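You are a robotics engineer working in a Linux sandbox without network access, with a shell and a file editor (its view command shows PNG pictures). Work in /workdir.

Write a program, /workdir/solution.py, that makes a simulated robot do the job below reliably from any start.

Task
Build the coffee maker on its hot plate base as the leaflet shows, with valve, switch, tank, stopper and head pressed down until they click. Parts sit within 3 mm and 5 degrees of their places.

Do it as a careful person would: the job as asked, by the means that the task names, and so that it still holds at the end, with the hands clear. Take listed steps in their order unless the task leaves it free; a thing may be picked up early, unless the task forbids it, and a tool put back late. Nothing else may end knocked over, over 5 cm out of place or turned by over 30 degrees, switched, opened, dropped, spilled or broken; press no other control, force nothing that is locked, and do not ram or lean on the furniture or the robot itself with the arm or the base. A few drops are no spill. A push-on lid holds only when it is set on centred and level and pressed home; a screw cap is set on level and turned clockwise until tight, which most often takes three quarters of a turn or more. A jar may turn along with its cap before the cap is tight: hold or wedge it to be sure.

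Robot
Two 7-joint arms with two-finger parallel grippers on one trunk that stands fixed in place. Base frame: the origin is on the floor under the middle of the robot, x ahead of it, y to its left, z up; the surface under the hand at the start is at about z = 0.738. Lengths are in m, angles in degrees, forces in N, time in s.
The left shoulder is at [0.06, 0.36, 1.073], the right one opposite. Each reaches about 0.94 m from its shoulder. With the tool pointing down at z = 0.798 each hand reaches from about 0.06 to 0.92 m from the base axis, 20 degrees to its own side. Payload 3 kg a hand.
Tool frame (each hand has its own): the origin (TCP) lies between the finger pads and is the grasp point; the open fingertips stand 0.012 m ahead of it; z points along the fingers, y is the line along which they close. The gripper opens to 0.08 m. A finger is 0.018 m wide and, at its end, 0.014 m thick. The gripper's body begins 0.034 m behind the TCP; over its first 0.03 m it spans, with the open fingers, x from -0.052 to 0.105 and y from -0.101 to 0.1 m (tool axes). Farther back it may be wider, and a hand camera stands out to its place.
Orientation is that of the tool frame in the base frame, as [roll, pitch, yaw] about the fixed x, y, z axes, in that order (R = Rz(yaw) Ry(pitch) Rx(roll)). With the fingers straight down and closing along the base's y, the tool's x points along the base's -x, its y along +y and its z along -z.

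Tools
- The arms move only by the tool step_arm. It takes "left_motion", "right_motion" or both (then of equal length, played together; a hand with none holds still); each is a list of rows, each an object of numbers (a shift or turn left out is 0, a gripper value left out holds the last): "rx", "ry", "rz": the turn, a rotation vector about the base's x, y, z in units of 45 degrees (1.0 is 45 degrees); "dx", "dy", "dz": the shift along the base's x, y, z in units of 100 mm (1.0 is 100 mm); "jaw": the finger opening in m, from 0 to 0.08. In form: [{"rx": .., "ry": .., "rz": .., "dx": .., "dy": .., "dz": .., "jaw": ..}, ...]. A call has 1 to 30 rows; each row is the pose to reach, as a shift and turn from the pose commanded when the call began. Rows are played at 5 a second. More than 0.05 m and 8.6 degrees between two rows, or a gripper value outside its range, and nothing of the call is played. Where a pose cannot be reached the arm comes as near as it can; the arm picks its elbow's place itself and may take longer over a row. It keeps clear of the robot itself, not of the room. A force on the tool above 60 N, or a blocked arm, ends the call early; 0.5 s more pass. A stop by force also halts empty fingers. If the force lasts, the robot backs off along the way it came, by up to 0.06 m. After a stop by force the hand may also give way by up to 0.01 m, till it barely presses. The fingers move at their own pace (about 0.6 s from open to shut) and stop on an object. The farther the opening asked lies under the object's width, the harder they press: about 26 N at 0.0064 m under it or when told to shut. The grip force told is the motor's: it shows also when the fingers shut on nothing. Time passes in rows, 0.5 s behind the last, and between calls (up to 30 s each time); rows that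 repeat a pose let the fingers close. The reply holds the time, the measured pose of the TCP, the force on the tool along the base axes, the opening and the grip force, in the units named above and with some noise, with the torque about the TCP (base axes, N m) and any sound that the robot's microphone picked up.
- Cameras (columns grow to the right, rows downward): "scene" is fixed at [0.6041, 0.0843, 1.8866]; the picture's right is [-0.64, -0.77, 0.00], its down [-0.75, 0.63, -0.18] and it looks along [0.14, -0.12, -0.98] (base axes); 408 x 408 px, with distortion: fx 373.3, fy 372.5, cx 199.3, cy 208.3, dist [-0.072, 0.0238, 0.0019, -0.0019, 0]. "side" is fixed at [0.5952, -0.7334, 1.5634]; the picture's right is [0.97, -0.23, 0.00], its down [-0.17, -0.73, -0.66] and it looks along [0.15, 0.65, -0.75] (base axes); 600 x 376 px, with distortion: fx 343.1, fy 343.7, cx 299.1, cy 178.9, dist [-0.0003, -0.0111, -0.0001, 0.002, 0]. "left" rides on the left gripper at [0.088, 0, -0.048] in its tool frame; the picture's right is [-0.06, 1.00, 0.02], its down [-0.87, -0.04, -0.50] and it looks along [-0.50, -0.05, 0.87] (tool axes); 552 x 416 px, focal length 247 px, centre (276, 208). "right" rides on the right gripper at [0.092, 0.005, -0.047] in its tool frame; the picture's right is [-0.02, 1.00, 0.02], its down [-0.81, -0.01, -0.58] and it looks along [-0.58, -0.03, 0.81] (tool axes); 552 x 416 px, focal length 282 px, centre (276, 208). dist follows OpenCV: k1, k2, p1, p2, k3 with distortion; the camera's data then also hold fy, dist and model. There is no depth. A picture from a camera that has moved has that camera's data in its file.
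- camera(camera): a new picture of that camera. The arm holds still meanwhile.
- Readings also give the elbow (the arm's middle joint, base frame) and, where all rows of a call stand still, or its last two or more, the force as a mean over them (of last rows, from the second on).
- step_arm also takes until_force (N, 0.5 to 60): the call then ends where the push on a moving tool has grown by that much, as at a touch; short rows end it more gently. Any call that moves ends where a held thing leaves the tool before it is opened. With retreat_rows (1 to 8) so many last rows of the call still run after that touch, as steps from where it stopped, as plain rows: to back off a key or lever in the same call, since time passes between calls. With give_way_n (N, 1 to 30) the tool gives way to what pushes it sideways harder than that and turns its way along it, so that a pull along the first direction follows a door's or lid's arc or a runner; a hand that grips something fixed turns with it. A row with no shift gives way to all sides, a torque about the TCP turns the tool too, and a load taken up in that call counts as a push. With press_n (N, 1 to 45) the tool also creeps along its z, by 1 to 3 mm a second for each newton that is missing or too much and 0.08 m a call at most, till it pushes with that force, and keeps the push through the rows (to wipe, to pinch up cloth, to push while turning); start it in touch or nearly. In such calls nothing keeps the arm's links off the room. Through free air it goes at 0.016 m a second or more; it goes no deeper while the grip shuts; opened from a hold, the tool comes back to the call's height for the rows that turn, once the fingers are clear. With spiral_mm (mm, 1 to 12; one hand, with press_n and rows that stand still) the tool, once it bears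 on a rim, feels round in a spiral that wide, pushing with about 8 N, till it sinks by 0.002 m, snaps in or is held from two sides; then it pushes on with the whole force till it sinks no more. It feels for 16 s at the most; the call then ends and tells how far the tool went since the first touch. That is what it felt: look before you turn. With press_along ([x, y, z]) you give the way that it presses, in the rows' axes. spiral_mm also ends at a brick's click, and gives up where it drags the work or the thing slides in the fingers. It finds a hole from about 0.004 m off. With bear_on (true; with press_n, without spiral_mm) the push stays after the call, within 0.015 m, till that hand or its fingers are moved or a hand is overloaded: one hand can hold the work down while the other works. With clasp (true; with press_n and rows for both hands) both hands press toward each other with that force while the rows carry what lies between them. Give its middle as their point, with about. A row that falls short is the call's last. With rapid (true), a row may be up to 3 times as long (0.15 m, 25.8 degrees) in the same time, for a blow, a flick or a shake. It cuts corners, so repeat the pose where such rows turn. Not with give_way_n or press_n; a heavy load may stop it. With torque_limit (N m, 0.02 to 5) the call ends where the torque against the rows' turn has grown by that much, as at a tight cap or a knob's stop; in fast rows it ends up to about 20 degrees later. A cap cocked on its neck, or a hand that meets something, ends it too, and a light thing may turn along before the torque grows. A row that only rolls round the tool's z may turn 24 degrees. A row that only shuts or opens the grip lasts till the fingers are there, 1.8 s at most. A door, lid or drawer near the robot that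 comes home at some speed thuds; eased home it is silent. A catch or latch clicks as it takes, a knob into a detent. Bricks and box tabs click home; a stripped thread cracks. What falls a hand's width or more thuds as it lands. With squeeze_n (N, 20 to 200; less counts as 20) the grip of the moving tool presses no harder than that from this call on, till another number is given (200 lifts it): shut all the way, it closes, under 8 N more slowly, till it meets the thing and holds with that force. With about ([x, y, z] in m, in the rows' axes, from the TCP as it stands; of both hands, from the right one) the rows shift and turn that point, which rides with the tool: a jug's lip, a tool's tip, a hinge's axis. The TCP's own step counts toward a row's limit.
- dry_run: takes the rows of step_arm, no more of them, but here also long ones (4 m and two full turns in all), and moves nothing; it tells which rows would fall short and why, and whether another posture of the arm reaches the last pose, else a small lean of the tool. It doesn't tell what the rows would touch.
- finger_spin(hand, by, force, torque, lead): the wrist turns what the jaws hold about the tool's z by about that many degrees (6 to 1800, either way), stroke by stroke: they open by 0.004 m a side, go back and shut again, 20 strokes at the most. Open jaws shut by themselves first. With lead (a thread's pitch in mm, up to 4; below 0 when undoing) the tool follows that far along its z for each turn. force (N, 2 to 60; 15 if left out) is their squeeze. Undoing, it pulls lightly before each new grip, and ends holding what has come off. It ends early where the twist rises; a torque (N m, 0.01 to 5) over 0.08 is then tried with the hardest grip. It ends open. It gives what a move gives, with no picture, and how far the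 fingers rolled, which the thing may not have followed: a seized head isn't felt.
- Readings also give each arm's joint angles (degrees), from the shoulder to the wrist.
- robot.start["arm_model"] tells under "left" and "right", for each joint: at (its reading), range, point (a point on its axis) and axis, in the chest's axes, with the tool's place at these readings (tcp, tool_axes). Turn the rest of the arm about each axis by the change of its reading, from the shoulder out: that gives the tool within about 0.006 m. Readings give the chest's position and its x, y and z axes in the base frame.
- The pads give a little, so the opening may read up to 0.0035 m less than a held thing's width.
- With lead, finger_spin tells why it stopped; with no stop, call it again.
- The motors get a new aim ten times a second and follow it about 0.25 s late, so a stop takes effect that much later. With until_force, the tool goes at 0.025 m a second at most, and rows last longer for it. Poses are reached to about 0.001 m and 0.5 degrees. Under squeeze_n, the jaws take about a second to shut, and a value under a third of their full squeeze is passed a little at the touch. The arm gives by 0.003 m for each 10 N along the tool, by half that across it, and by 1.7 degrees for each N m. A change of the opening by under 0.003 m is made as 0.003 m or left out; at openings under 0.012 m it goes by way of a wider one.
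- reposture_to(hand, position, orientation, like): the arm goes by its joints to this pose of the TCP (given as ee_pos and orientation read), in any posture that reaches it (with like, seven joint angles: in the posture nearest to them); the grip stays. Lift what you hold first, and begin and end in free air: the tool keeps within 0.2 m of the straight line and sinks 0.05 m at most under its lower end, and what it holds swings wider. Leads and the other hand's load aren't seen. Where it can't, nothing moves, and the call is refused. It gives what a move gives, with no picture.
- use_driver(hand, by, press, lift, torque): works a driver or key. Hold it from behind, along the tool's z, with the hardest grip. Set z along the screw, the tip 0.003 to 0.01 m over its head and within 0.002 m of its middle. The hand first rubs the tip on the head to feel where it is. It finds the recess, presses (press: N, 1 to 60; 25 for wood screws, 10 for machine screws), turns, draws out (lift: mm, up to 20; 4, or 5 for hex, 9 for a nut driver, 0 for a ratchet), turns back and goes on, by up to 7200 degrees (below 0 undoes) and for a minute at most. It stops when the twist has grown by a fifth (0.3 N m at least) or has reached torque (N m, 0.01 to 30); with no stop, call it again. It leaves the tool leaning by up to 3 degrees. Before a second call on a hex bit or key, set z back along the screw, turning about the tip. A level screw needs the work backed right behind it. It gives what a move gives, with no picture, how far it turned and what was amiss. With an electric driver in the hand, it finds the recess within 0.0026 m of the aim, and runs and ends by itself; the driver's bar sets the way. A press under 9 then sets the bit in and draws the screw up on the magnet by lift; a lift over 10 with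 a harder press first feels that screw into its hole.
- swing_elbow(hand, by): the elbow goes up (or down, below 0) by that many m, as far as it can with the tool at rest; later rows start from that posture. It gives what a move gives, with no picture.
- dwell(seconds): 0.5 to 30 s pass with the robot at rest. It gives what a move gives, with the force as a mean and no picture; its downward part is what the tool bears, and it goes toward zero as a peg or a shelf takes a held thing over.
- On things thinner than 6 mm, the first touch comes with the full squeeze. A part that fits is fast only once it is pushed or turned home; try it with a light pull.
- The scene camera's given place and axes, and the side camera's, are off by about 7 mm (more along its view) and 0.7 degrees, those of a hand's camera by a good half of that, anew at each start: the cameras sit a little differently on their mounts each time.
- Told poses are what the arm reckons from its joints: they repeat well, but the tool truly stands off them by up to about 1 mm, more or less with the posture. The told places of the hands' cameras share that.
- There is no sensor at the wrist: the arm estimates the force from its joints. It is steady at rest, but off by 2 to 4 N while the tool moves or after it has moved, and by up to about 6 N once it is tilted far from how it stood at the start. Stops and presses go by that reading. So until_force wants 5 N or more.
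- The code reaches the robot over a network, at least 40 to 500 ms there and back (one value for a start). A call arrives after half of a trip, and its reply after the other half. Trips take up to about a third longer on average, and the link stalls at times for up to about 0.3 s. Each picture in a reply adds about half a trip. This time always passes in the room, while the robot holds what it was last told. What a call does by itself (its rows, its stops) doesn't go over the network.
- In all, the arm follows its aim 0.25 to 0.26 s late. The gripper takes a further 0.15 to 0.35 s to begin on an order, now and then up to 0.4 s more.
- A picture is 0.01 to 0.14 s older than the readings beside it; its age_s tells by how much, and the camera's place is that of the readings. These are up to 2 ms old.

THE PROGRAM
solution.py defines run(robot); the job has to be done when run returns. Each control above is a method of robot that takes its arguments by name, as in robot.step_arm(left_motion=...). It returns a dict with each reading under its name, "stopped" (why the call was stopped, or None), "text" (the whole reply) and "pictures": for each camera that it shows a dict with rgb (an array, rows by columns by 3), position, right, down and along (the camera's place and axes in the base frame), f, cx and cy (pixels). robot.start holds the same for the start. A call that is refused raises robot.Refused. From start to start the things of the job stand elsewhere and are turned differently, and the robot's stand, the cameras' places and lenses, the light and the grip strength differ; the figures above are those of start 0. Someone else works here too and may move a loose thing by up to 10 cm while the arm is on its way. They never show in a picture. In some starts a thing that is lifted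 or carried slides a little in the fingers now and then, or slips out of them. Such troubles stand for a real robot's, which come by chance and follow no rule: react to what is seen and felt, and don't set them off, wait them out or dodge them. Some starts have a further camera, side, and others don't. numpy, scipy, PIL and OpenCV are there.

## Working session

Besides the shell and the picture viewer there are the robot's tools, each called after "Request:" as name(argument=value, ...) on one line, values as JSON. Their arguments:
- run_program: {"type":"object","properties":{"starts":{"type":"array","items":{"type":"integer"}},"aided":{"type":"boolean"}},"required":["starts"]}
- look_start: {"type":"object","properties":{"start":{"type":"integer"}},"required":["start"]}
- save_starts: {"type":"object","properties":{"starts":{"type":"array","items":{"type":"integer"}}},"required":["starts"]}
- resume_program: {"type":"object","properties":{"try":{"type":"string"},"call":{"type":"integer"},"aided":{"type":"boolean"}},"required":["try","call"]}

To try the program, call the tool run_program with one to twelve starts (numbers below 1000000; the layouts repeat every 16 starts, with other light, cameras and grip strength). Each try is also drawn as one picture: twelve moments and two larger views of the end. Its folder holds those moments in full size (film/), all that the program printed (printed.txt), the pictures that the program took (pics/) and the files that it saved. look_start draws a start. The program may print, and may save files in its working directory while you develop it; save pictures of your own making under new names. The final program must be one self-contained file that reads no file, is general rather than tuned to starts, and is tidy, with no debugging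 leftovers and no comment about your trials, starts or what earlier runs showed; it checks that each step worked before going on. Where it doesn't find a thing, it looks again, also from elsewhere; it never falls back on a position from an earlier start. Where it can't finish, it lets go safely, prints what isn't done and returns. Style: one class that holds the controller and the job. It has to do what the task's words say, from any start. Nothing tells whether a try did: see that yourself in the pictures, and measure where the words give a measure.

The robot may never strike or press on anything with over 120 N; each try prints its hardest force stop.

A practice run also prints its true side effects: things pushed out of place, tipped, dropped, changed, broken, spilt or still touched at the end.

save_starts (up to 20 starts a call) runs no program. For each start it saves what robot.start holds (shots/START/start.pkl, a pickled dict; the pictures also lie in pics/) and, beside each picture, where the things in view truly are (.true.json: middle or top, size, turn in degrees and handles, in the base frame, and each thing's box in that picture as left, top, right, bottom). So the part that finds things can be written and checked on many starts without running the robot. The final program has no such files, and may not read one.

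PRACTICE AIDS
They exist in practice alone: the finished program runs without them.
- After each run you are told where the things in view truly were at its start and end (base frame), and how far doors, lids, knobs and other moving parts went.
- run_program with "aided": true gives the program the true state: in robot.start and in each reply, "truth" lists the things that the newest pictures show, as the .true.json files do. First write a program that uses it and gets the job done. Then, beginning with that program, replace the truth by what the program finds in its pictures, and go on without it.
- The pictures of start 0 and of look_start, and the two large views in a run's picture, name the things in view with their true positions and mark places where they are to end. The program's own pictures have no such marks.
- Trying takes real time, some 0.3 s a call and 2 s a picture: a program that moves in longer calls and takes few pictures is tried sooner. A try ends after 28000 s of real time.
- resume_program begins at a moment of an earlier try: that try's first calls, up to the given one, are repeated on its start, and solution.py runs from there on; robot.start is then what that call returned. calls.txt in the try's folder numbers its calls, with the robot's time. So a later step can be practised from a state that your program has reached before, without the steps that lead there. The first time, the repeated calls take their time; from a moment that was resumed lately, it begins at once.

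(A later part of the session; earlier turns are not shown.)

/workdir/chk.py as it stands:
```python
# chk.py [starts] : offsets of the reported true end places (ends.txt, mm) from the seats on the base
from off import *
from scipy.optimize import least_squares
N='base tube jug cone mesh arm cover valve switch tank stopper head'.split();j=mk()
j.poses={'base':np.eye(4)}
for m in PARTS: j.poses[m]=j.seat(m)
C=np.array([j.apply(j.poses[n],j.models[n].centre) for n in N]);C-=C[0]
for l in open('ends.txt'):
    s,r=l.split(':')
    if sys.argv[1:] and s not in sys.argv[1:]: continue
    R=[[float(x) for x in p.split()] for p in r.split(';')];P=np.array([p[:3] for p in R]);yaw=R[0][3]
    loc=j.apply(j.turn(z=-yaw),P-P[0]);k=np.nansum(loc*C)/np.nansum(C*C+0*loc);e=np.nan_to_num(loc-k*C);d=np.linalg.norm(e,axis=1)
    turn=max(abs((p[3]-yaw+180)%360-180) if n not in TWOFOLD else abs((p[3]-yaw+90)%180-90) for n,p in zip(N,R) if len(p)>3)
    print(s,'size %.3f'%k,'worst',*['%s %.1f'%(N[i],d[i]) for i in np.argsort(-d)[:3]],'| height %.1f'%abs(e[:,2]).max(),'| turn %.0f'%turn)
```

View /workdir/runs/082_start263/film.png

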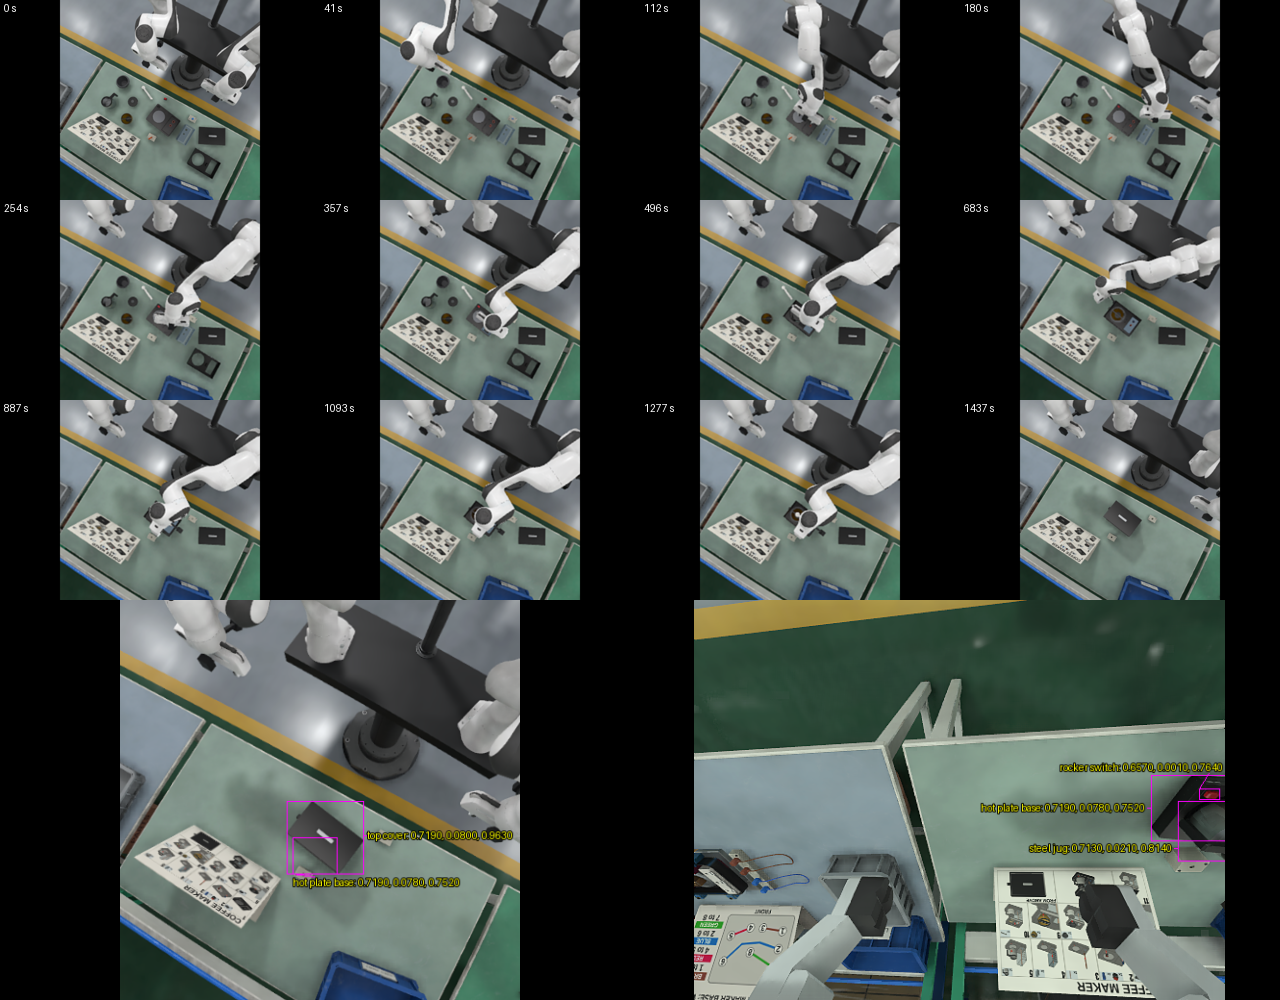

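```bash
cd /workdir && md5sum solution.py && cat src/e_job.py
```

```text
bbc623153bb468ac5ac96aaa86c3fe8a  solution.py
    # ------------------------------------------------------------------ keeping track of things

    def look_from(self, hand, tool):
        """A picture from a pose; empty fingers open to be out of the way."""
        self.travel(hand, tool, jaw=None if self.load(hand) else 80)
        return self.look(hand)

    def look_over_bench(self, forward=0):
        views = []
        self.park_both()
        for hand, side in SIDES.items():
            for x, y, z, twist, lean in SURVEY:
                place = self.shift(x + forward, 60 - side * y, z + 40 * ('tube' in self.built))
                views.append(self.look_from(hand, place @ self.turn(y=lean) @ self.turn(z=-side * twist) @ DOWN))
            self.park(hand)
        return views

    def survey(self):
        """Finds all parts, and learns from them how the cameras sit, the table's height and the parts' size."""
        missing = []
        for forward, enough in ((0, SURE), (-45, SURE), (30, FOUND)):
            views = self.look_over_bench(forward)
            self.poses, self.lost, self.mounts, missing = {}, {}, {hand: np.eye(4) for hand in SIDES}, ['base']
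            self.set_scale(1.0)
            self.calibrate(views, [], (24, 24, 12, 6, 3))
            self.balance(views)
            self.poses['base'] = self.search('base', views, rise=8).pose
            self.table = self.poses['base'][2, 3]
            if self.calibrate(views, ['base'], (12, 12, 8, 8, 5, 3, 3)) < 0.7:
                self.poses, self.table = {}, TABLE_HEIGHT
                continue
            for name in SEARCH_ORDER:
                found, stand = self.search(name, views), name + ' stand'
                if found.score > enough:
                    self.poses[name] = found.pose
                    if stand in SHAPES:
                        self.poses[stand] = self.search(stand, views, found.pose[:2, 3:] + (-9, 9)).pose
                elif forward:
                    found = self.search_fallen(name, views, BENCH, 0)
                    if found.score > enough:
                        self.poses[name] = self.lost[name] = found.pose
            missing = [name for name in PARTS if name not in self.poses]
            if not missing:
                self.refine_survey(views)
                return
        raise RuntimeError('cannot find the ' + ', '.join(missing))

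    def refine_survey(self, views):
        """Fits all upright parts together, at last along with close views of the base, which tell heights best."""
        names = ['base'] + [name for name in PARTS if name not in ('tube', *self.lost)]
        self.calibrate(views, names, (4, 3, 2))
        self.map_bench(views)
        top = self.apply(self.poses['base'], UP * BASE_TOP)
        close = [view for hand in SIDES for view in self.inspect(hand, top, 125)]
        self.calibrate(views + 3 * close, names, (6, 4, 3, 2))
        self.sight_tube(views)

    def inspect(self, hand, point, distance, count=2):
        """Pictures of a point from several sides."""
        self.make_way_for(hand)
        views = []
        for _ in range(count):
            views.append(self.look_from(hand, self.vantage(hand, point, distance, views)))
        return views

    def sight_tube(self, views):
        """The tube leans a little in its hole."""
        found = self.fit({'tube': self.poses['tube']}, views, (0.3, 0.3, 0.3, 1, 1, 0), spans=(9, 4, 2.5))
        if found.score > FOUND:
            self.poses['tube'] = found.pose

    def check_loose(self, views, without=None):
        """Notes the loose parts that should be plain to see in the views, but are not."""
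        for name in PARTS:
            if name in self.poses and name not in self.built and name != without:
                model, pose = self.models[name], self.poses[name]
                near = [view for view in views if self.project(view, self.apply(pose, model.cloud[::5]))[1].mean() > 0.7
                        and np.linalg.norm((self.eye(view) - pose)[:2, 3]) < 260]
                found = self.fit({name: pose}, near, (2, 2, 0, 0, 0, 2), spans=(4, 2.5))
                if found.count > 25 and found.score < 0.3:
                    self.lost[name] = pose

    def sight_part(self, name, views):
        """Refines the place of a part that is about to be taken; the last view has to show it there."""
        found, freed = (self.fit({name: self.poses[name]}, views[-1:], (2, 2, height, 0, 0, 3)) for height in (0, 1.5))
        if freed.score > found.score + 0.15:
            found = freed
        if found.score < FOUND:
            self.lost[name] = self.poses[name]
            raise RuntimeError(f'the {name} is not where it was')
        self.poses[name] = self.fit(found.poses, views, (1.2, 1.2, 0, 0, 0, 3), spans=(4, 2.5)).pose

    def sight_machine(self, views, carrier='base'):
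        """Refines the place of all that is built, and then of the part that is to carry the next one."""
        for marks in (('base', 'switch'), ('base', 'switch', 'head')):
            guess = {name: self.poses[name] for name in marks if name in self.built}
            found = self.fit(guess, views, (1.5, 1.5, 0, 0, 0, 1))
            if found.count > 100:
                break
        if found.score > 0.35:
            change = found.pose @ inv(self.poses['base'])
            self.poses.update({name: change @ self.poses[name] for name in self.built if name in self.poses})
        elif found.count > 60:
            self.lost['base'] = self.poses['base']
            raise RuntimeError('the base is not where it was')
        if 'tube' in self.built:
            self.sight_tube(views)
        if carrier != 'base':
            own = self.fit({carrier: self.poses[carrier]}, views, (1, 1, 0, 0, 0, 0.5))
            if own.score > FOUND and own.count > 40:
                self.poses[carrier] = own.pose

    def find_again(self, name):
        """Looks for a thing near where it was last known; if that fails or keeps misleading, all over the bench."""
        self.sought.append(name)
        last = self.lost[name]
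        hand = self.held.hand if self.held else 'left' if last[1, 3] > 0 else 'right'
        point = np.r_[last[:2, 3], self.table + 30]
        for reach in (140, 260, None) if self.sought.count(name) % 3 else (None, 140):
            views = self.inspect(hand, point, 150 + reach, 3) if reach else self.look_over_bench()
            area = np.add(point[:2, None], (-reach, reach)) if reach else BENCH
            found = self.search_anyhow(name, views, area)
            if found.score > FOUND:
                self.poses.update(found.poses)
                del self.lost[name]
                return
        raise RuntimeError(f'cannot find the {name}')

    def search_anyhow(self, name, views, area):
        """Searches for the machine as far as it is built, or for a part: on the table, on the base or in its seat."""
        known = self.poses
        group = self.built if name == 'base' else [name]
        self.poses = {other: pose for other, pose in known.items() if other not in group}
        if name == 'base':
            top = 'head' if 'head' in self.built else 'base'
            riders = {other: inv(known[top]) @ known[other] for other in group}
            found = self.search(top, views, area, self.shift(z=known[top][2, 3]), riders=riders)
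        else:
            found = self.search(name, views, area, rise=2 * (name + ' stand' in SHAPES))
            for level in (0, BASE_TOP * self.scale):
                if found.score < 0.85:
                    found = max(found, self.search_fallen(name, views, area, level), key=lambda fit: fit.merit)
            if PARTS[name].on in self.built:
                seated = self.fit({name: self.seat(name)}, views, (3, 3, 4, 3, 3, 3))
                if seated.count > 40 and seated.score > found.score:
                    found = seated
        self.poses = known
        return found

    # ------------------------------------------------------------------ handling a part

    def make_way_for(self, hand):
        self.park('left' if hand == 'right' else 'right')

    def carried(self):
        return self.tool(self.held.hand) @ self.held.pose

    def droop(self, name, tool, pose):
        """The angles through which a part's weight may swing it in the fingers, and how much lower it then reaches."""
        centre = self.apply(pose, self.models[name].centre)
        most = min(range(-90, 91, 10), key=lambda a: self.apply(tool @ self.turn(y=a), centre)[2] + abs(a) / 10)
        swings = np.linspace(0, most, abs(most) // 10 + 1)
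        bottoms = [self.bottom(name, tool @ self.turn(y=swing) @ pose) for swing in swings]
        return swings, bottoms[0] - min(bottoms)

    def approach(self, plan):
        """Brings the fingers down to a part, guided by sight."""
        name, hand, grip = plan.name, plan.hand, plan.pick
        self.make_way_for(hand)
        self.failed_grips.append((name, hand, grip.kind))
        self.travel(hand, self.over(self.poses[name], grip, 60), jaw=grip.opening)
        self.failed_grips.pop()
        view = self.look(hand)
        self.sight_part(name, [view])
        self.check_loose([view], without=name)
        if self.lost:
            raise RuntimeError('something nearby was moved')
        self.move(hand, self.over(self.poses[name], grip, 28), step=12)
        self.sight_part(name, [view, self.look(hand)])
        goal = self.poses[name] @ grip.pose
        self.move(hand, self.over(self.poses[name], grip, 24))
        if not self.lower(hand, goal, 2) and (self.tool(hand) - goal)[2, 3] > 2.5:
            self.failed_grips.append((name, hand, grip.kind))
            self.lost[name] = self.poses[name]
            raise RuntimeError('the fingers met something')

    def push_aside(self, plan):
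        way = (plan.spot - self.poses[plan.name])[:2, 3]
        self.approach(plan)
        self.move(plan.hand, self.shift(*way) @ self.aims[plan.hand], step=4, until_force=8)
        self.rise(plan.hand, 60)
        self.lost[plan.name] = plan.spot

    def close_on(self, hand, grip):
        """Shuts the jaws till they hold the grip's width; fingertips that catch on a wider ledge go a little higher."""
        for _ in range(3):
            self.set_jaw(hand, 0, squeeze_n=SOFT_GRIP)
            excess = self.width(hand) - grip.width
            if abs(excess) < min(2.5, 0.7 * grip.width):
                return True
            self.set_jaw(hand, grip.opening)
            if excess < 0:
                break
            self.rise(hand, 1)
        return False

    def grasp(self, plan):
        """Takes hold of a part; it is then bound for its seat, or for a spot on the table."""
        name, hand, grip = plan.name, plan.hand, plan.pick
        self.approach(plan)
        tool, aim = self.tool(hand), self.aims[hand]
        if not self.close_on(hand, grip):
            self.failed_grips.append((name, hand, grip.kind))
            self.lost[name] = self.poses[name]
            raise RuntimeError('the grasp missed')
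        self.sought.clear()
        # The jaws centre the part between them; across that line it stays as it lay.
        off = inv(self.poses[name] @ grip.pose) @ self.shift(z=(self.aims[hand] - aim)[2, 3]) @ tool
        pose = inv(plan.place.pose @ self.shift(off[0, 3], 0, off[2, 3]) @ self.turn(y=self.rotation(off)[1]))
        anchor = self.aims[hand] if self.in_seat(name, 20, 6, 30) else None
        swings, sag = self.droop(name, tool, pose)
        self.held = Record(hand=hand, name=name, pose=pose, grip=plan.place, width=self.width(hand),
                           origin=self.poses.pop(name) @ grip.pose @ inv(plan.place.pose), spot=plan.spot, misses=0,
                           anchor=anchor, swings=swings, sag=sag)

    def pick(self, plan):
        self.grasp(plan)
        pose = self.held.pose
        self.set_jaw(plan.hand, 0, squeeze_n=FULL_GRIP)
        self.rise(plan.hand, 60)
        self.check_grip(self.look(plan.hand))
        slide = self.held.pose @ inv(pose)
        if max(np.linalg.norm(slide[:3, 3]), np.linalg.norm(self.rotation(slide))) > 9:
            self.bind_for_origin()

    def bind_for_origin(self):
        """Has a badly held part put back, so that it can be taken anew."""
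        if self.held.name + ' stand' not in SHAPES:
            self.held.spot = self.held.origin

    def check_grip(self, view=None):
        """Makes sure that the part is still held, and sees whether it has slid in the fingers."""
        held = self.held
        if self.width(held.hand) < max(held.width - 4, 0.4 * held.width):
            self.lost[held.name], self.held = self.carried(), None
            raise RuntimeError(f'the {held.name} slipped out')
        if not view:
            return
        pose = held.pose
        still = self.fit({held.name: view.tool @ pose}, [view], FIRM, view.tool, (4, 3, 2.5))
        if still.score > SURE:
            return
        # The simplest account of the picture is taken: a slide, else a slide with a swing.
        bar, swings = max(still.score + 0.25, 0.65), (0, -10, 10, -20, 20, *held.swings[3:])
        for slack, swing, drop in [(SLID, 0, 0), *product([SWUNG], swings, range(0, 31, 6))]:
            guess = self.shift(z=-drop) @ view.tool @ self.turn(y=swing) @ inv(held.grip.pose)
            found = self.fit({held.name: guess}, [view], slack, view.tool, (20, 12, 7, 4, 2.5))
            if found.score > bar and found.score * found.count > 1.3 * still.score * still.count:
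                bar, held.pose = found.score + 0.05, inv(view.tool) @ found.pose
            if bar > 0.85:
                break
        if np.linalg.norm(self.rotation(held.pose @ inv(pose))) > ASKEW:
            self.bind_for_origin()
            raise RuntimeError(f'the {held.name} has swung in the fingers')

    def carry(self, place):
        """Takes the part to a pose in the air and looks at it; one that may swing is first looked at higher up."""
        hand = self.held.hand
        for height in np.arange(self.held.sag, 15, -10):
            above = self.shift(z=height) @ place @ inv(self.held.pose)
            if self.posture(hand, above).strain[0] < 1:
                self.travel(hand, above)
                self.check_grip(self.look(hand))
                break
        self.travel(hand, place @ inv(self.held.pose))
        view = self.look(hand)
        self.check_grip(view)
        return view

    def let_go(self):
        """Opens the jaws and draws the hand back.

        The hand first rises a little, or its fingertips would drag the part aside.  A part that has clicked
        into the machine needs none of that, and a weak catch would not stand it.
        """
        held, pose = self.held, self.carried()
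        if held.name in LOOSE_FIT or not self.clicked:
            self.rise(held.hand, 1.2 + np.clip((self.tool(held.hand) - self.aims[held.hand])[2, 3], 0, 15))
        self.set_jaw(held.hand, held.grip.opening)
< truncated lines 292-301 >
... range(0, 360, 45)]
            spots += list(self.free_spots(held.name, stances, 60))
        for rest, spot in product(np.linspace(0, swing, 7), spots):
            pose = spot @ grip.pose @ self.turn(y=rest) @ held.pose
            pose[2, 3] += self.bottom(held.name, spot) - self.bottom(held.name, pose)
            if self.rate(held.hand, grip, pose, 50, cloud) < np.inf:
                return pose
        return held.spot

    def set_down(self):
        """Sets the part on its spot; one that was tilted, or would not go in, is then looked at afresh."""
        held, spot = self.held, self.landing()
        self.carry(self.shift(z=50) @ spot)
        self.move(held.hand, self.shift(z=20) @ spot @ inv(held.pose), step=10)
        self.lower(held.hand, self.shift(z=-0.8) @ spot @ inv(held.pose))
        self.let_go()
        if spot[2, 3] < self.table + 15 and self.tilt(spot) < LYING:
            self.poses[held.name] = self.upright(self.poses[held.name])
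        if held.misses > 2 or max(self.tilt(held.origin), self.tilt(spot)) > LYING:
            self.lost[held.name] = self.poses[held.name]

    def nudge(self, name):
        """Moves a part that sits a little off to the middle of its seat; tells whether a hand could get at it."""
        seat = self.seat(name)
        plan = self.plan(name, self.poses, [seat])
        if not plan:
            return False
        if PARTS[name].round:
            seat = seat @ self.turn(z=self.yaw(inv(seat) @ self.poses[name]))
        plan.place = plan.pick
        self.grasp(plan)
        self.rise(plan.hand, 1)
        self.lower(plan.hand, self.shift(z=0.5) @ seat @ inv(self.held.pose))
        self.let_go()
        self.review(plan.hand, name)
        return True

    def descend(self, target):
        """Goes down till the part bears on something; gives how high over the target that is."""
        height = np.inf
        for _ in range(4):
            before, height = height, (self.carried() - target)[2, 3]
            if height < 2 or height > before - 1:
                break
            self.rise(self.held.hand, -height - 8, step=2 if height < 30 else 5, until_force=6)
            self.held.anchor = self.tool(self.held.hand)
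            self.check_grip()
        return (self.carried() - target)[2, 3]

    def mouth(self, name):
        """The pose at which a part starts to go in; the tank and the spray arm have to meet the tube's top."""
        seat = self.seat(name)
        top = self.apply(inv(seat) @ self.poses['tube'], UP * self.models['tube'].high[2]) if name in ON_TUBE else None
        if name == 'tank':
            seat = seat @ self.shift(*top[:2])
        elif name == 'arm':
            swing = -np.degrees(0.75 * top[1] / SOCKET_TO_SADDLE)
            seat = seat @ self.shift(*top[:2]) @ self.turn(z=swing) @ self.shift(x=-ON_TUBE[name] * self.scale)
        elif name in ('switch', 'valve'):
            # A hand that bears down yields away from its shoulder, so it aims a little short.
            seat = self.shift(*1.2 * self.unit((self.shoulders[self.held.hand] - seat[:3, 3])[:2])) @ seat
        return self.shift(z=PARTS[name].entry * self.scale) @ seat

    def bring(self):
        """Carries the part over its seat and lines it up there by sight."""
        hand, name = self.held.hand, self.held.name
        view = self.carry(self.shift(z=30) @ self.mouth(name))
        if name in ('tank', 'cover'):
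            self.travel(hand, self.side_look(view))
            self.sight_machine([self.look(hand)], PARTS[name].on)
            self.carry(self.shift(z=30) @ self.mouth(name))
        else:
            self.sight_machine([view], PARTS[name].on)
            self.move(hand, self.shift(z=12) @ self.mouth(name) @ inv(self.held.pose), step=8, until_force=8)
            self.check_grip()
            view = self.look(hand)
            self.sight_machine([view], PARTS[name].on)
        if name == 'valve':
            found = self.fit({name: view.tool @ self.held.pose}, [view], (2, 2, 0, 0, 0, 0))
            if found.score > FOUND:
                self.held.pose = inv(view.tool) @ found.pose

    def dab(self):
        """Sets the part down lightly all round its mouth till it slips in; a valve is pushed over the chamfer."""
        hand, name = self.held.hand, self.held.name
        mouth, (pitch, depth) = self.mouth(name), DABS[name]
        stagger = 0.577 * (self.held.misses > 1)  # a second round tries the gaps of the first
        points = sorted(((0.866 * b + stagger, -a - b / 2) for a, b in product(range(-3, 4), repeat=2)),
                        key=lambda point: np.hypot(1.1 * point[0], point[1] + 0.05))
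        for count, point in enumerate(points[:19]):
            if count:
                self.rise(hand, 9)
            aim = mouth @ self.shift(*pitch * np.array(point)) @ inv(self.held.pose)
            self.move(hand, self.shift(z=7) @ aim, step=8)
            self.lower(hand, self.shift(z=3) @ aim, 2)
            self.descend(self.shift(z=1 - depth) @ mouth)
            if name == 'valve' and 1 < (mouth - self.carried())[2, 3] <= depth:
                self.press(hand, limit=18, travel=depth)
            if count == 6:
                self.check_grip(self.look(hand))
            if (mouth - self.carried())[2, 3] > depth:
                return
        raise RuntimeError('it does not slip in')

    def square_up(self):
        """Brings a part that is over the tube's top in line with its seat; the tube goes along."""
        name, here = self.held.name, self.shift(*self.carried()[:3, 3])
        across = self.shift(*(self.seat(name) - here)[:2, 3])
        swing = self.turn(z=self.yaw(self.seat(name) @ inv(self.mouth(name))))
        self.move(self.held.hand, across @ here @ swing @ inv(here) @ self.aims[self.held.hand], step=2)

    def insert(self):
        """Lowers the part into its seat, feels for the hole if need be, and presses it till it clicks."""
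        hand, name = self.held.hand, self.held.name
        part, seat = PARTS[name], self.seat(name)
        self.clicked = False
        if name in DABS:
            self.dab()
        else:
            self.lower(hand, self.shift(z=3) @ self.mouth(name) @ inv(self.held.pose))
        if name in ON_TUBE:
            self.square_up()
        height = self.descend(seat)
        if name != 'valve' and height > ENGAGED * part.lip > 0 and not self.clicked:
            self.play(hand, [self.aims[hand]] * 3, press_n=10, spiral_mm=3, press_along=[0, 0, -1])
            self.aims[hand] = self.tool(hand)
            height = self.descend(seat)
        if part.push and height < part.lip - CHAMFER:
            self.press(hand, slide=height - CATCHES.get(name, np.inf))
        self.check_grip(None if self.clicked or not part.push else self.look(hand))
        enough = 15 if name in ('cone', 'mesh') else max(4, ENGAGED * part.lip)
        if not self.clicked and (name == 'head' or (self.carried() - seat)[2, 3] > enough):
            raise RuntimeError('it did not go in')

    def leave_stuck(self):
        """A machine that is gone from under a part that was just in it hangs on that part: both are set down."""
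        name = self.held.name
        self.move(self.held.hand, self.held.anchor, step=4, until_force=15)
        self.let_go()
        self.lost[name] = self.poses[name]

    def push_home(self, name):
        """Presses on a part that sits in its seat with the fingertips."""
        height, turn, opening = PARTS[name].push
        cloud = self.obstacles(self.poses, without=name, grain=3.0)
        top = self.shift(z=height * self.scale + TIP + 3)
        pushes = [(hand, Record(pose=top @ self.turn(z=a) @ self.turn(y=lean) @ DOWN,
                                opening=opening, cost=abs(lean) / 3, slant=0))
                  for hand, a, lean in product(SIDES, range(turn, 360, 180 if opening else 30), (0, -10, 10))]
        costs = [push.cost + self.rate(hand, push, self.poses[name], 40, cloud) for hand, push in pushes]
        if min(costs) == np.inf:
            raise RuntimeError('there is no way to press on it')
        hand, push = pushes[np.argmin(costs)]
        self.make_way_for(hand)
        self.travel(hand, self.over(self.poses[name], push, 40), jaw=opening)
        self.sight_part(name, [self.look(hand)])
        self.lower(hand, self.poses[name] @ push.pose)
        self.rise(hand, -16, step=2, until_force=6)
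        self.press(hand, slide=(self.poses[name] - self.seat(name))[2, 3] - max(CATCHES.values()))
        self.rise(hand, 50)
        self.poses[name][2, 3] = self.seat(name)[2, 3]
        self.review(hand, name)

    def review(self, hand, name):
        """Looks at a part that was put in, and at the machine; a jug is looked at along with its stopper."""
        model, spin, riders = self.models[name], not PARTS[name].round, {}
        if name == 'jug' and 'stopper' in self.built:
            riders['stopper'] = inv(self.poses[name]) @ self.seat('stopper')
        top = self.apply(self.poses[name], (*model.centre[:2], model.high[2] + 6))
        views = self.inspect(hand, top, 170 + model.radius / 2)
        self.sight_machine(views, PARTS[name].on)
        found, sunk = (self.fit({name: pose, **{other: pose @ place for other, place in riders.items()}},
                                views, (across, across, 1, 1, 1, 3 * spin), spans=(10, 5, 2.5))
                       for pose, across in ((self.poses[name], 4), (self.seat(name), 1)))
        if sunk.score > found.score + 0.05:
            found = sunk
        if found.score > FOUND:
            self.poses.update(found.poses)
        elif not self.clicked:
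            self.lost[name] = self.poses[name]
            raise RuntimeError(f'the {name} is not to be seen in its seat')

    def in_seat(self, name, height, across, angle=4):
        off = inv(self.seat(name)) @ self.poses[name]
        turn = self.tilt(off) if PARTS[name].round else np.linalg.norm(self.rotation(off))
        return np.linalg.norm(off[:2, 3]) < across and abs(off[2, 3]) < height and turn < angle

    # ------------------------------------------------------------------ the job

    def advance(self, name):
        """Does the next thing that a part needs; tells whether it is then in place."""
        if 'base' in self.lost and self.held and self.held.anchor is not None:
            self.leave_stuck()
        for other in list(self.lost):
            self.find_again(other)
        if not self.held and PARTS[name].push and name != 'head' and self.in_seat(name, PARTS[name].lip - 1.5, 3.5, 8):
            self.push_home(name)
            return self.clicked
        if not self.held and not PARTS[name].push and self.in_seat(name, 2.5, 6, 12):
            return True
        if not self.held:
            if name in TWOFOLD and abs(self.yaw(inv(self.seat(name)) @ self.poses[name])) > 90:
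                self.poses[name] = self.poses[name] @ self.turn(z=180)
            plan = self.plan(name, self.poses)
            if not plan and name == 'tube' and self.tilt(self.poses[name]) > 70:
                self.poses[name] = self.poses[name] @ self.shift(z=self.models[name].high[2]) @ self.turn(y=180)
                plan = self.plan(name, self.poses)
            plan = plan or self.detour(name)
            if not plan.pick.opening:
                self.push_aside(plan)
                return False
            self.pick(plan)
        self.held.misses += 1
        if self.held.misses > 2:
            self.bind_for_origin()
        if self.held.spot is not None:
            self.set_down()
            return False
        hand = self.held.hand
        self.bring()
        self.insert()
        self.let_go()
        self.review(hand, name)
        return self.clicked if PARTS[name].push else self.in_seat(name, 2.5, 6, 12)

    def back_off(self):
        """Lifts a hand that is down among the things; a part that is built in stays where it is."""
        if self.held and self.held.name in self.built:
            self.let_go()
        cloud = self.obstacles(self.poses)
        for hand in SIDES:
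            for _ in range(6):
                if self.clearance(hand, self.tool(hand), self.width(hand), cloud, self.load(hand)) > 15:
                    break
                self.rise(hand, 40)

    def centre(self, name, limits=(1.3, 1.5, 1.8)):
        """Sees to it that a part with play sits well within its tolerance; the stopper takes the jug along."""
        if name == 'stopper':
            self.poses['jug'][:2, 3] = self.seat('jug')[:2, 3]
        if name in LOOSE_FIT:
            for across in limits:
                if self.in_seat(name, 2.5, across, 1.8 * across) or not self.nudge(name):
                    break
            if not self.in_seat(name, 2.5, 2.5):
                raise RuntimeError('it sits too far off its place')
            self.poses[name] = self.shift(z=self.seat(name)[2, 3] - self.table) @ self.upright(self.poses[name])
        elif name != 'tube':
            self.poses[name] = self.seat(name)
        return True

    def install(self, name):
        pressed = self.clicked and PARTS[name].push and not self.held
        return (pressed or self.advance(name)) and self.centre(name)

    def recheck(self, name):
        """Looks again at a loose part that later steps may have jolted, and sets it right."""
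        self.review('right' if self.poses['base'][1, 0] < 0 else 'left', name)
        return self.centre(name, (1.8, 2.0))

    def persist(self, step, name):
        """Goes on with a step through troubles; tells whether it came to be done."""
        self.clicked = False
        for _ in range(TRIES):
            try:
                if self.held:
                    self.check_grip()
                self.back_off()
                if step(name):
                    return True
            except (RuntimeError, self.robot.Refused) as trouble:
                print(f'{name}: {trouble}')
        return False

    def build(self):
        self.survey()
        for name in PARTS:
            if not self.persist(self.install, name):
                return
            self.built.append(name)
            if name == 'head':
                self.persist(self.recheck, 'jug')
        if not self.persist(self.recheck, 'jug'):
            self.built.remove('jug')

    def put_back(self):
        if self.held:
            self.held.spot = self.held.origin
            self.set_down()

    def park_both(self):
        for hand in SIDES:
            self.park(hand)

    def run(self):
        """Builds as far as it can; whatever stops it, the hands are then emptied and taken clear."""
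        for step in (self.build, self.back_off, self.put_back, self.back_off, self.park_both):
            try:
                step()
            except Exception as trouble:
                print('Stopped:', trouble)
        left = [name for name in PARTS if name not in self.built]
        print('Not done: ' + ', '.join(left) if left else 'The coffee maker is built.')
```

```bash
cd /workdir && for s in 259 263 268; do echo == $s; grep -n camera runs/082_start$s/calls.txt | tail -14 | cut -d: -f2 | tr '\n' ';'; echo; ls runs/082_start$s/pics | grep png | tail -14 | tr '\n' ' '; echo; done; cat mont.py
```

```text
== 259
443 774.8 s camera;445 777.0 s camera;455 792.0 s camera;457 794.0 s camera;461 803.3 s camera;463 805.4 s camera;470 815.5 s camera;472 822.4 s camera;474 825.8 s camera;476 828.9 s camera;485 842.9 s camera;487 845.0 s camera;491 853.5 s camera;493 856.1 s camera;
488_right.png 490_right.png 501_right.png 503_right.png 507_left.png 509_left.png 516_left.png 518_left.png 521_left.png 523_left.png 532_left.png 534_left.png 538_right.png 540_right.png 
== 263
769 1233.2 s camera;808 1283.4 s camera;872 1369.8 s camera;874 1372.9 s camera;876 1379.4 s camera;878 1381.4 s camera;885 1391.7 s camera;887 1398.3 s camera;889 1401.6 s camera;891 1404.6 s camera;900 1418.0 s camera;902 1421.2 s camera;906 1428.9 s camera;908 1431.5 s camera;
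824_left.png 864_left.png 929_left.png 931_left.png 933_left.png 935_left.png 942_left.png 944_left.png 946_left.png 948_left.png 958_left.png 960_left.png 964_right.png 966_right.png 
== 268
420 758.1 s camera;422 760.7 s camera;432 775.6 s camera;434 778.8 s camera;436 784.2 s camera;438 786.3 s camera;445 797.0 s camera;447 804.1 s camera;449 807.2 s camera;451 810.1 s camera;460 824.0 s camera;462 827.2 s camera;466 837.9 s camera;468 840.3 s camera;
465_left.png 467_left.png 477_left.png 479_left.png 481_left.png 483_left.png 491_left.png 493_left.png 495_left.png 497_left.png 506_left.png 508_left.png 513_right.png 515_right.png 
import sys,cv2,numpy as np
# mont.py out cols scale rot files...
out,cols,sc,rot=sys.argv[1],int(sys.argv[2]),float(sys.argv[3]),int(sys.argv[4])
ims=[]
for f in sys.argv[5:]:
    im=cv2.imread(f)
    if rot: im=im[::-1,::-1]
    if rot==2: im=((im/255.)**.6*255).astype(np.uint8)
    im=cv2.resize(im,None,fx=sc,fy=sc,interpolation=cv2.INTER_CUBIC if sc>=1 else cv2.INTER_AREA)
    cv2.putText(im,'/'.join(f.split('/')[-3::2]),(3,14),0,.5,(0,255,255),1)
    ims.append(im)
H=max(i.shape[0] for i in ims);W=max(i.shape[1] for i in ims)
ims=[cv2.copyMakeBorder(i,0,H-i.shape[0],0,W-i.shape[1],0) for i in ims]
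while len(ims)%cols: ims.append(ims[0]*0)
cv2.imwrite(out,np.vstack([np.hstack(ims[i:i+cols]) for i in range(0,len(ims),cols)]))
```

```bash
cd /workdir && cat > dev/probe2.py <<'E'
def run(robot):
    seen = {}
    for camera in ('left', 'scene'):
        for t in robot.camera(camera=camera).get('truth', []):
            seen[t['name']] = t
    for name, t in seen.items():
        if any(w in name for w in ('spray', 'valve', 'base')): print({k: v for k, v in t.items() if k not in ('box', 'handles')})
E
cp dev/probe2.py solution.py
```

```text
(no output)
```

Request:
resume_program(try="082_start263", call=889, aided=true)

```text
start 263: the program ran to its end; ended at 1402 s after 2 calls; force stops 0; side effects: cm cover is still touched; picture: runs/083_start263/film.png
truly, at the start (base frame, m): hot plate base middle [0.72, 0.078, 0.752], turned -95.0 degrees; riser tube middle [0.865, 0.077, 0.835], turned -87.0 degrees; steel jug middle [0.812, -0.32, 0.778], turned 169.0 degrees; filter cone middle [0.646, -0.327, 0.761], turned -74.0 degrees; mesh filter middle [0.854, -0.143, 0.759], turned -53.0 degrees; spray arm middle [0.615, -0.134, 0.74], turned -111.0 degrees; top cover middle [0.627, 0.435, 0.746], turned -61.0 degrees; inlet valve middle [0.599, 0.251, 0.752], turned -87.0 degrees; rocker switch middle [0.582, 0.008, 0.747], turned -76.0 degrees; water tank middle [0.724, 0.257, 0.81], turned -89.0 degrees; jug stopper middle [0.728, -0.187, 0.744], turned -94.0 degrees; brew head middle [0.819, 0.474, 0.756], turned -88.0 degrees
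truly, at the end (base frame, m): hot plate base middle [0.719, 0.078, 0.752], turned -95.0 degrees; riser tube middle [0.725, 0.144, 0.849], turned -48.0 degrees; steel jug middle [0.713, 0.021, 0.814], turned -95.0 degrees; filter cone middle [0.715, 0.04, 0.908], turned 171.0 degrees; mesh filter middle [0.717, 0.04, 0.91], turned -91.0 degrees; spray arm middle [0.72, 0.089, 0.945], turned -95.0 degrees; top cover middle [0.536, 0.166, 0.998], turned -95.0 degrees; rocker switch middle [0.657, 0.0, 0.764], turned -95.0 degrees; water tank middle [0.725, 0.144, 0.842], turned -95.0 degrees; jug stopper middle [0.714, 0.04, 0.863], turned -55.0 degrees; brew head middle [0.719, 0.079, 0.933], turned -95.0 degrees
{'name': 'hot plate base', 'centre': [0.719, 0.078, 0.752], 'size': [0.207, 0.144, 0.039], 'yaw': -95.0, 'tilt': 0, 'foot_top_z': [0.733, 0.772]}
{'name': 'spray arm', 'centre': [0.72, 0.089, 0.945], 'size': [0.127, 0.027, 0.015], 'yaw': -95.0, 'tilt': 1, 'foot_top_z': [0.936, 0.954]}
{'name': 'inlet valve', 'centre': [0.69, 0.147, 0.767], 'size': [0.014, 0.014, 0.033], 'yaw': -62.0, 'tilt': 0, 'foot_top_z': [0.751, 0.783]}
```

Request:
resume_program(try="082_start259", call=474, aided=true)

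```text
start 259: the program ran to its end; ended at 826 s after 2 calls; force stops 0; side effects: cm cover is still touched; picture: runs/084_start259/film.png
truly, at the start (base frame, m): hot plate base middle [0.691, -0.07, 0.757], turned -103.0 degrees; riser tube middle [0.87, -0.08, 0.838], turned -97.0 degrees; steel jug middle [0.743, -0.284, 0.783], turned -98.0 degrees; filter cone middle [0.763, -0.432, 0.765], turned -103.0 degrees; mesh filter middle [0.605, -0.449, 0.763], turned -113.0 degrees; spray arm middle [0.556, -0.296, 0.745], turned -95.0 degrees; top cover middle [0.703, 0.303, 0.751], turned -107.0 degrees; inlet valve middle [0.64, 0.139, 0.757], turned -97.0 degrees; rocker switch middle [0.681, -0.232, 0.752], turned -130.0 degrees; water tank middle [0.795, 0.138, 0.813], turned -110.0 degrees; jug stopper middle [0.655, -0.312, 0.749], turned -117.0 degrees; brew head middle [0.932, 0.293, 0.76], turned -59.0 degrees
truly, at the end (base frame, m): hot plate base middle [0.692, -0.069, 0.757], turned -103.0 degrees; riser tube middle [0.707, -0.006, 0.852], turned -124.0 degrees; steel jug middle [0.68, -0.125, 0.817], turned -103.0 degrees; filter cone middle [0.684, -0.106, 0.91], turned -87.0 degrees; mesh filter middle [0.683, -0.106, 0.912], turned -103.0 degrees; spray arm middle [0.694, -0.058, 0.946], turned -103.0 degrees; top cover middle [0.538, 0.111, 0.999], turned -103.0 degrees; inlet valve middle [0.674, 0.001, 0.771], turned -110.0 degrees; rocker switch middle [0.621, -0.136, 0.769], turned -103.0 degrees; water tank middle [0.707, -0.006, 0.845], turned -103.0 degrees; jug stopper middle [0.684, -0.106, 0.865], turned -130.0 degrees; brew head middle [0.692, -0.068, 0.934], turned -103.0 degrees
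{'name': 'hot plate base', 'centre': [0.692, -0.069, 0.757], 'size': [0.203, 0.141, 0.039], 'yaw': -103.0, 'tilt': 0, 'foot_top_z': [0.738, 0.776]}
{'name': 'spray arm', 'centre': [0.694, -0.058, 0.946], 'size': [0.124, 0.026, 0.015], 'yaw': -103.0, 'tilt': 1, 'foot_top_z': [0.937, 0.955]}
{'name': 'inlet valve', 'centre': [0.674, 0.001, 0.771], 'size': [0.014, 0.014, 0.032], 'yaw': -110.0, 'tilt': 0, 'foot_top_z': [0.755, 0.787]}
```

Request:
resume_program(try="082_start268", call=449, aided=true)

```text
start 268: the program ran to its end; ended at 808 s after 2 calls; force stops 1, the hardest at 60 N; side effects: cm cover is still touched; picture: runs/085_start268/film.png
truly, at the start (base frame, m): hot plate base middle [0.748, 0.018, 0.752], turned -102.0 degrees; riser tube middle [0.88, 0.04, 0.838], turned -89.0 degrees; steel jug middle [0.811, -0.203, 0.779], turned -94.0 degrees; filter cone middle [0.783, -0.335, 0.761], turned -95.0 degrees; mesh filter middle [0.644, -0.38, 0.759], turned -66.0 degrees; spray arm middle [0.594, -0.218, 0.74], turned -83.0 degrees; top cover middle [0.722, 0.46, 0.745], turned -87.0 degrees; inlet valve middle [0.624, 0.228, 0.752], turned -90.0 degrees; rocker switch middle [0.605, 0.009, 0.746], turned -89.0 degrees; water tank middle [0.81, 0.179, 0.812], turned -96.0 degrees; jug stopper middle [0.667, -0.251, 0.744], turned -82.0 degrees; brew head middle [0.909, 0.38, 0.756], turned -97.0 degrees
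truly, at the end (base frame, m): hot plate base middle [0.747, 0.018, 0.752], turned -103.0 degrees; riser tube middle [0.762, 0.086, 0.853], turned -59.0 degrees; steel jug middle [0.735, -0.04, 0.816], turned -103.0 degrees; filter cone middle [0.739, -0.02, 0.915], turned -46.0 degrees; mesh filter middle [0.739, -0.02, 0.917], turned -103.0 degrees; spray arm middle [0.75, 0.03, 0.953], turned -102.0 degrees; top cover middle [0.689, 0.176, 1.007], turned -102.0 degrees; inlet valve middle [0.728, 0.094, 0.767], turned 63.0 degrees; rocker switch middle [0.673, -0.053, 0.764], turned -102.0 degrees; water tank middle [0.762, 0.086, 0.846], turned -103.0 degrees; jug stopper middle [0.739, -0.02, 0.867], turned 25.0 degrees; brew head middle [0.748, 0.02, 0.941], turned -103.0 degrees
{'name': 'hot plate base', 'centre': [0.747, 0.018, 0.752], 'size': [0.216, 0.15, 0.041], 'yaw': -103.0, 'tilt': 0, 'foot_top_z': [0.732, 0.773]}
{'name': 'spray arm', 'centre': [0.75, 0.03, 0.953], 'size': [0.132, 0.028, 0.015], 'yaw': -102.0, 'tilt': 1, 'foot_top_z': [0.944, 0.962]}
{'name': 'inlet valve', 'centre': [0.728, 0.094, 0.767], 'size': [0.015, 0.015, 0.034], 'yaw': 63.0, 'tilt': 1, 'foot_top_z': [0.75, 0.784]}
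```

```bash
cd /workdir && export OMP_NUM_THREADS=1 && cp good_bbc62315.py solution.py && md5sum solution.py runs/082_start263/solution.py && python3 - <<'E'
t=open('ends.txt').read().split('\n')
fill={'259':['694 -58 946 -103'],'263':['720 89 945 -95','690 147 767'],'268':['750 30 953 -102']}
for i,l in enumerate(t):
    for v in fill.get(l.split(':')[0],[]): l=l.replace('nan nan nan',v,1)
    t[i]=l
open('ends.txt','w').write('\n'.join(t))
E
python3 chk.py 259 263 268; for s in $(seq 258 269); do echo "$s: $(tr '\n' '|' < runs/082_start$s/printed.txt)"; done; awk 'length>120' solution.py | wc -l; grep -nE "open\(|imread|imwrite|pickle|truth|np\.load|np\.save|^class |^def |^import |^from |print\(" solution.py
```

```text
bbc623153bb468ac5ac96aaa86c3fe8a  solution.py
bbc623153bb468ac5ac96aaa86c3fe8a  runs/082_start263/solution.py
259 size 0.962 worst stopper 1.8 head 1.3 switch 1.1 | height 1.0 | turn 0
263 size 0.983 worst stopper 1.7 jug 1.5 mesh 1.5 | height 0.8 | turn 4
268 size 1.024 worst jug 2.0 stopper 1.8 cone 1.7 | height 0.9 | turn 1
258: cone: stopped in row 10 (right hand): the held thing left the tool; the commanded pose is now the measured one|cone: the cone slipped out|The coffee maker is built.|
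259: The coffee maker is built.|
260: The coffee maker is built.|
261: switch: the switch is not where it was|The coffee maker is built.|
262: The coffee maker is built.|
263: arm: it does not slip in|arm: it does not slip in|arm: it does not slip in|The coffee maker is built.|
264: The coffee maker is built.|
265: switch: stopped in row 8 (left hand): the held thing left the tool; the commanded pose is now the measured one|switch: the switch slipped out|The coffee maker is built.|
266: The coffee maker is built.|
267: The coffee maker is built.|
268: valve: it did not go in|The coffee maker is built.|
269: mesh: it did not go in|The coffee maker is built.|
0
7:from itertools import product
8:from types import SimpleNamespace as Record
10:import cv2
11:import numpy as np
12:from numpy.linalg import inv
13:from scipy.ndimage import binary_fill_holes
14:from scipy.spatial import ConvexHull, KDTree
15:from scipy.spatial.transform import Rotation
229:class CoffeeMakerJob:
664:        def footprint(points, turn, grow):
675:            ring = footprint(body, turn, 5) - footprint(body, turn, 2)
677:                inside = footprint(body[np.abs(body[:, 2] - z) < 5], turn, 0)
1816:                print(f'{name}: {trouble}')
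1845:                print('Stopped:', trouble)
1847:        print('Not done: ' + ', '.join(left) if left else 'The coffee maker is built.')
1850:def run(robot):
```

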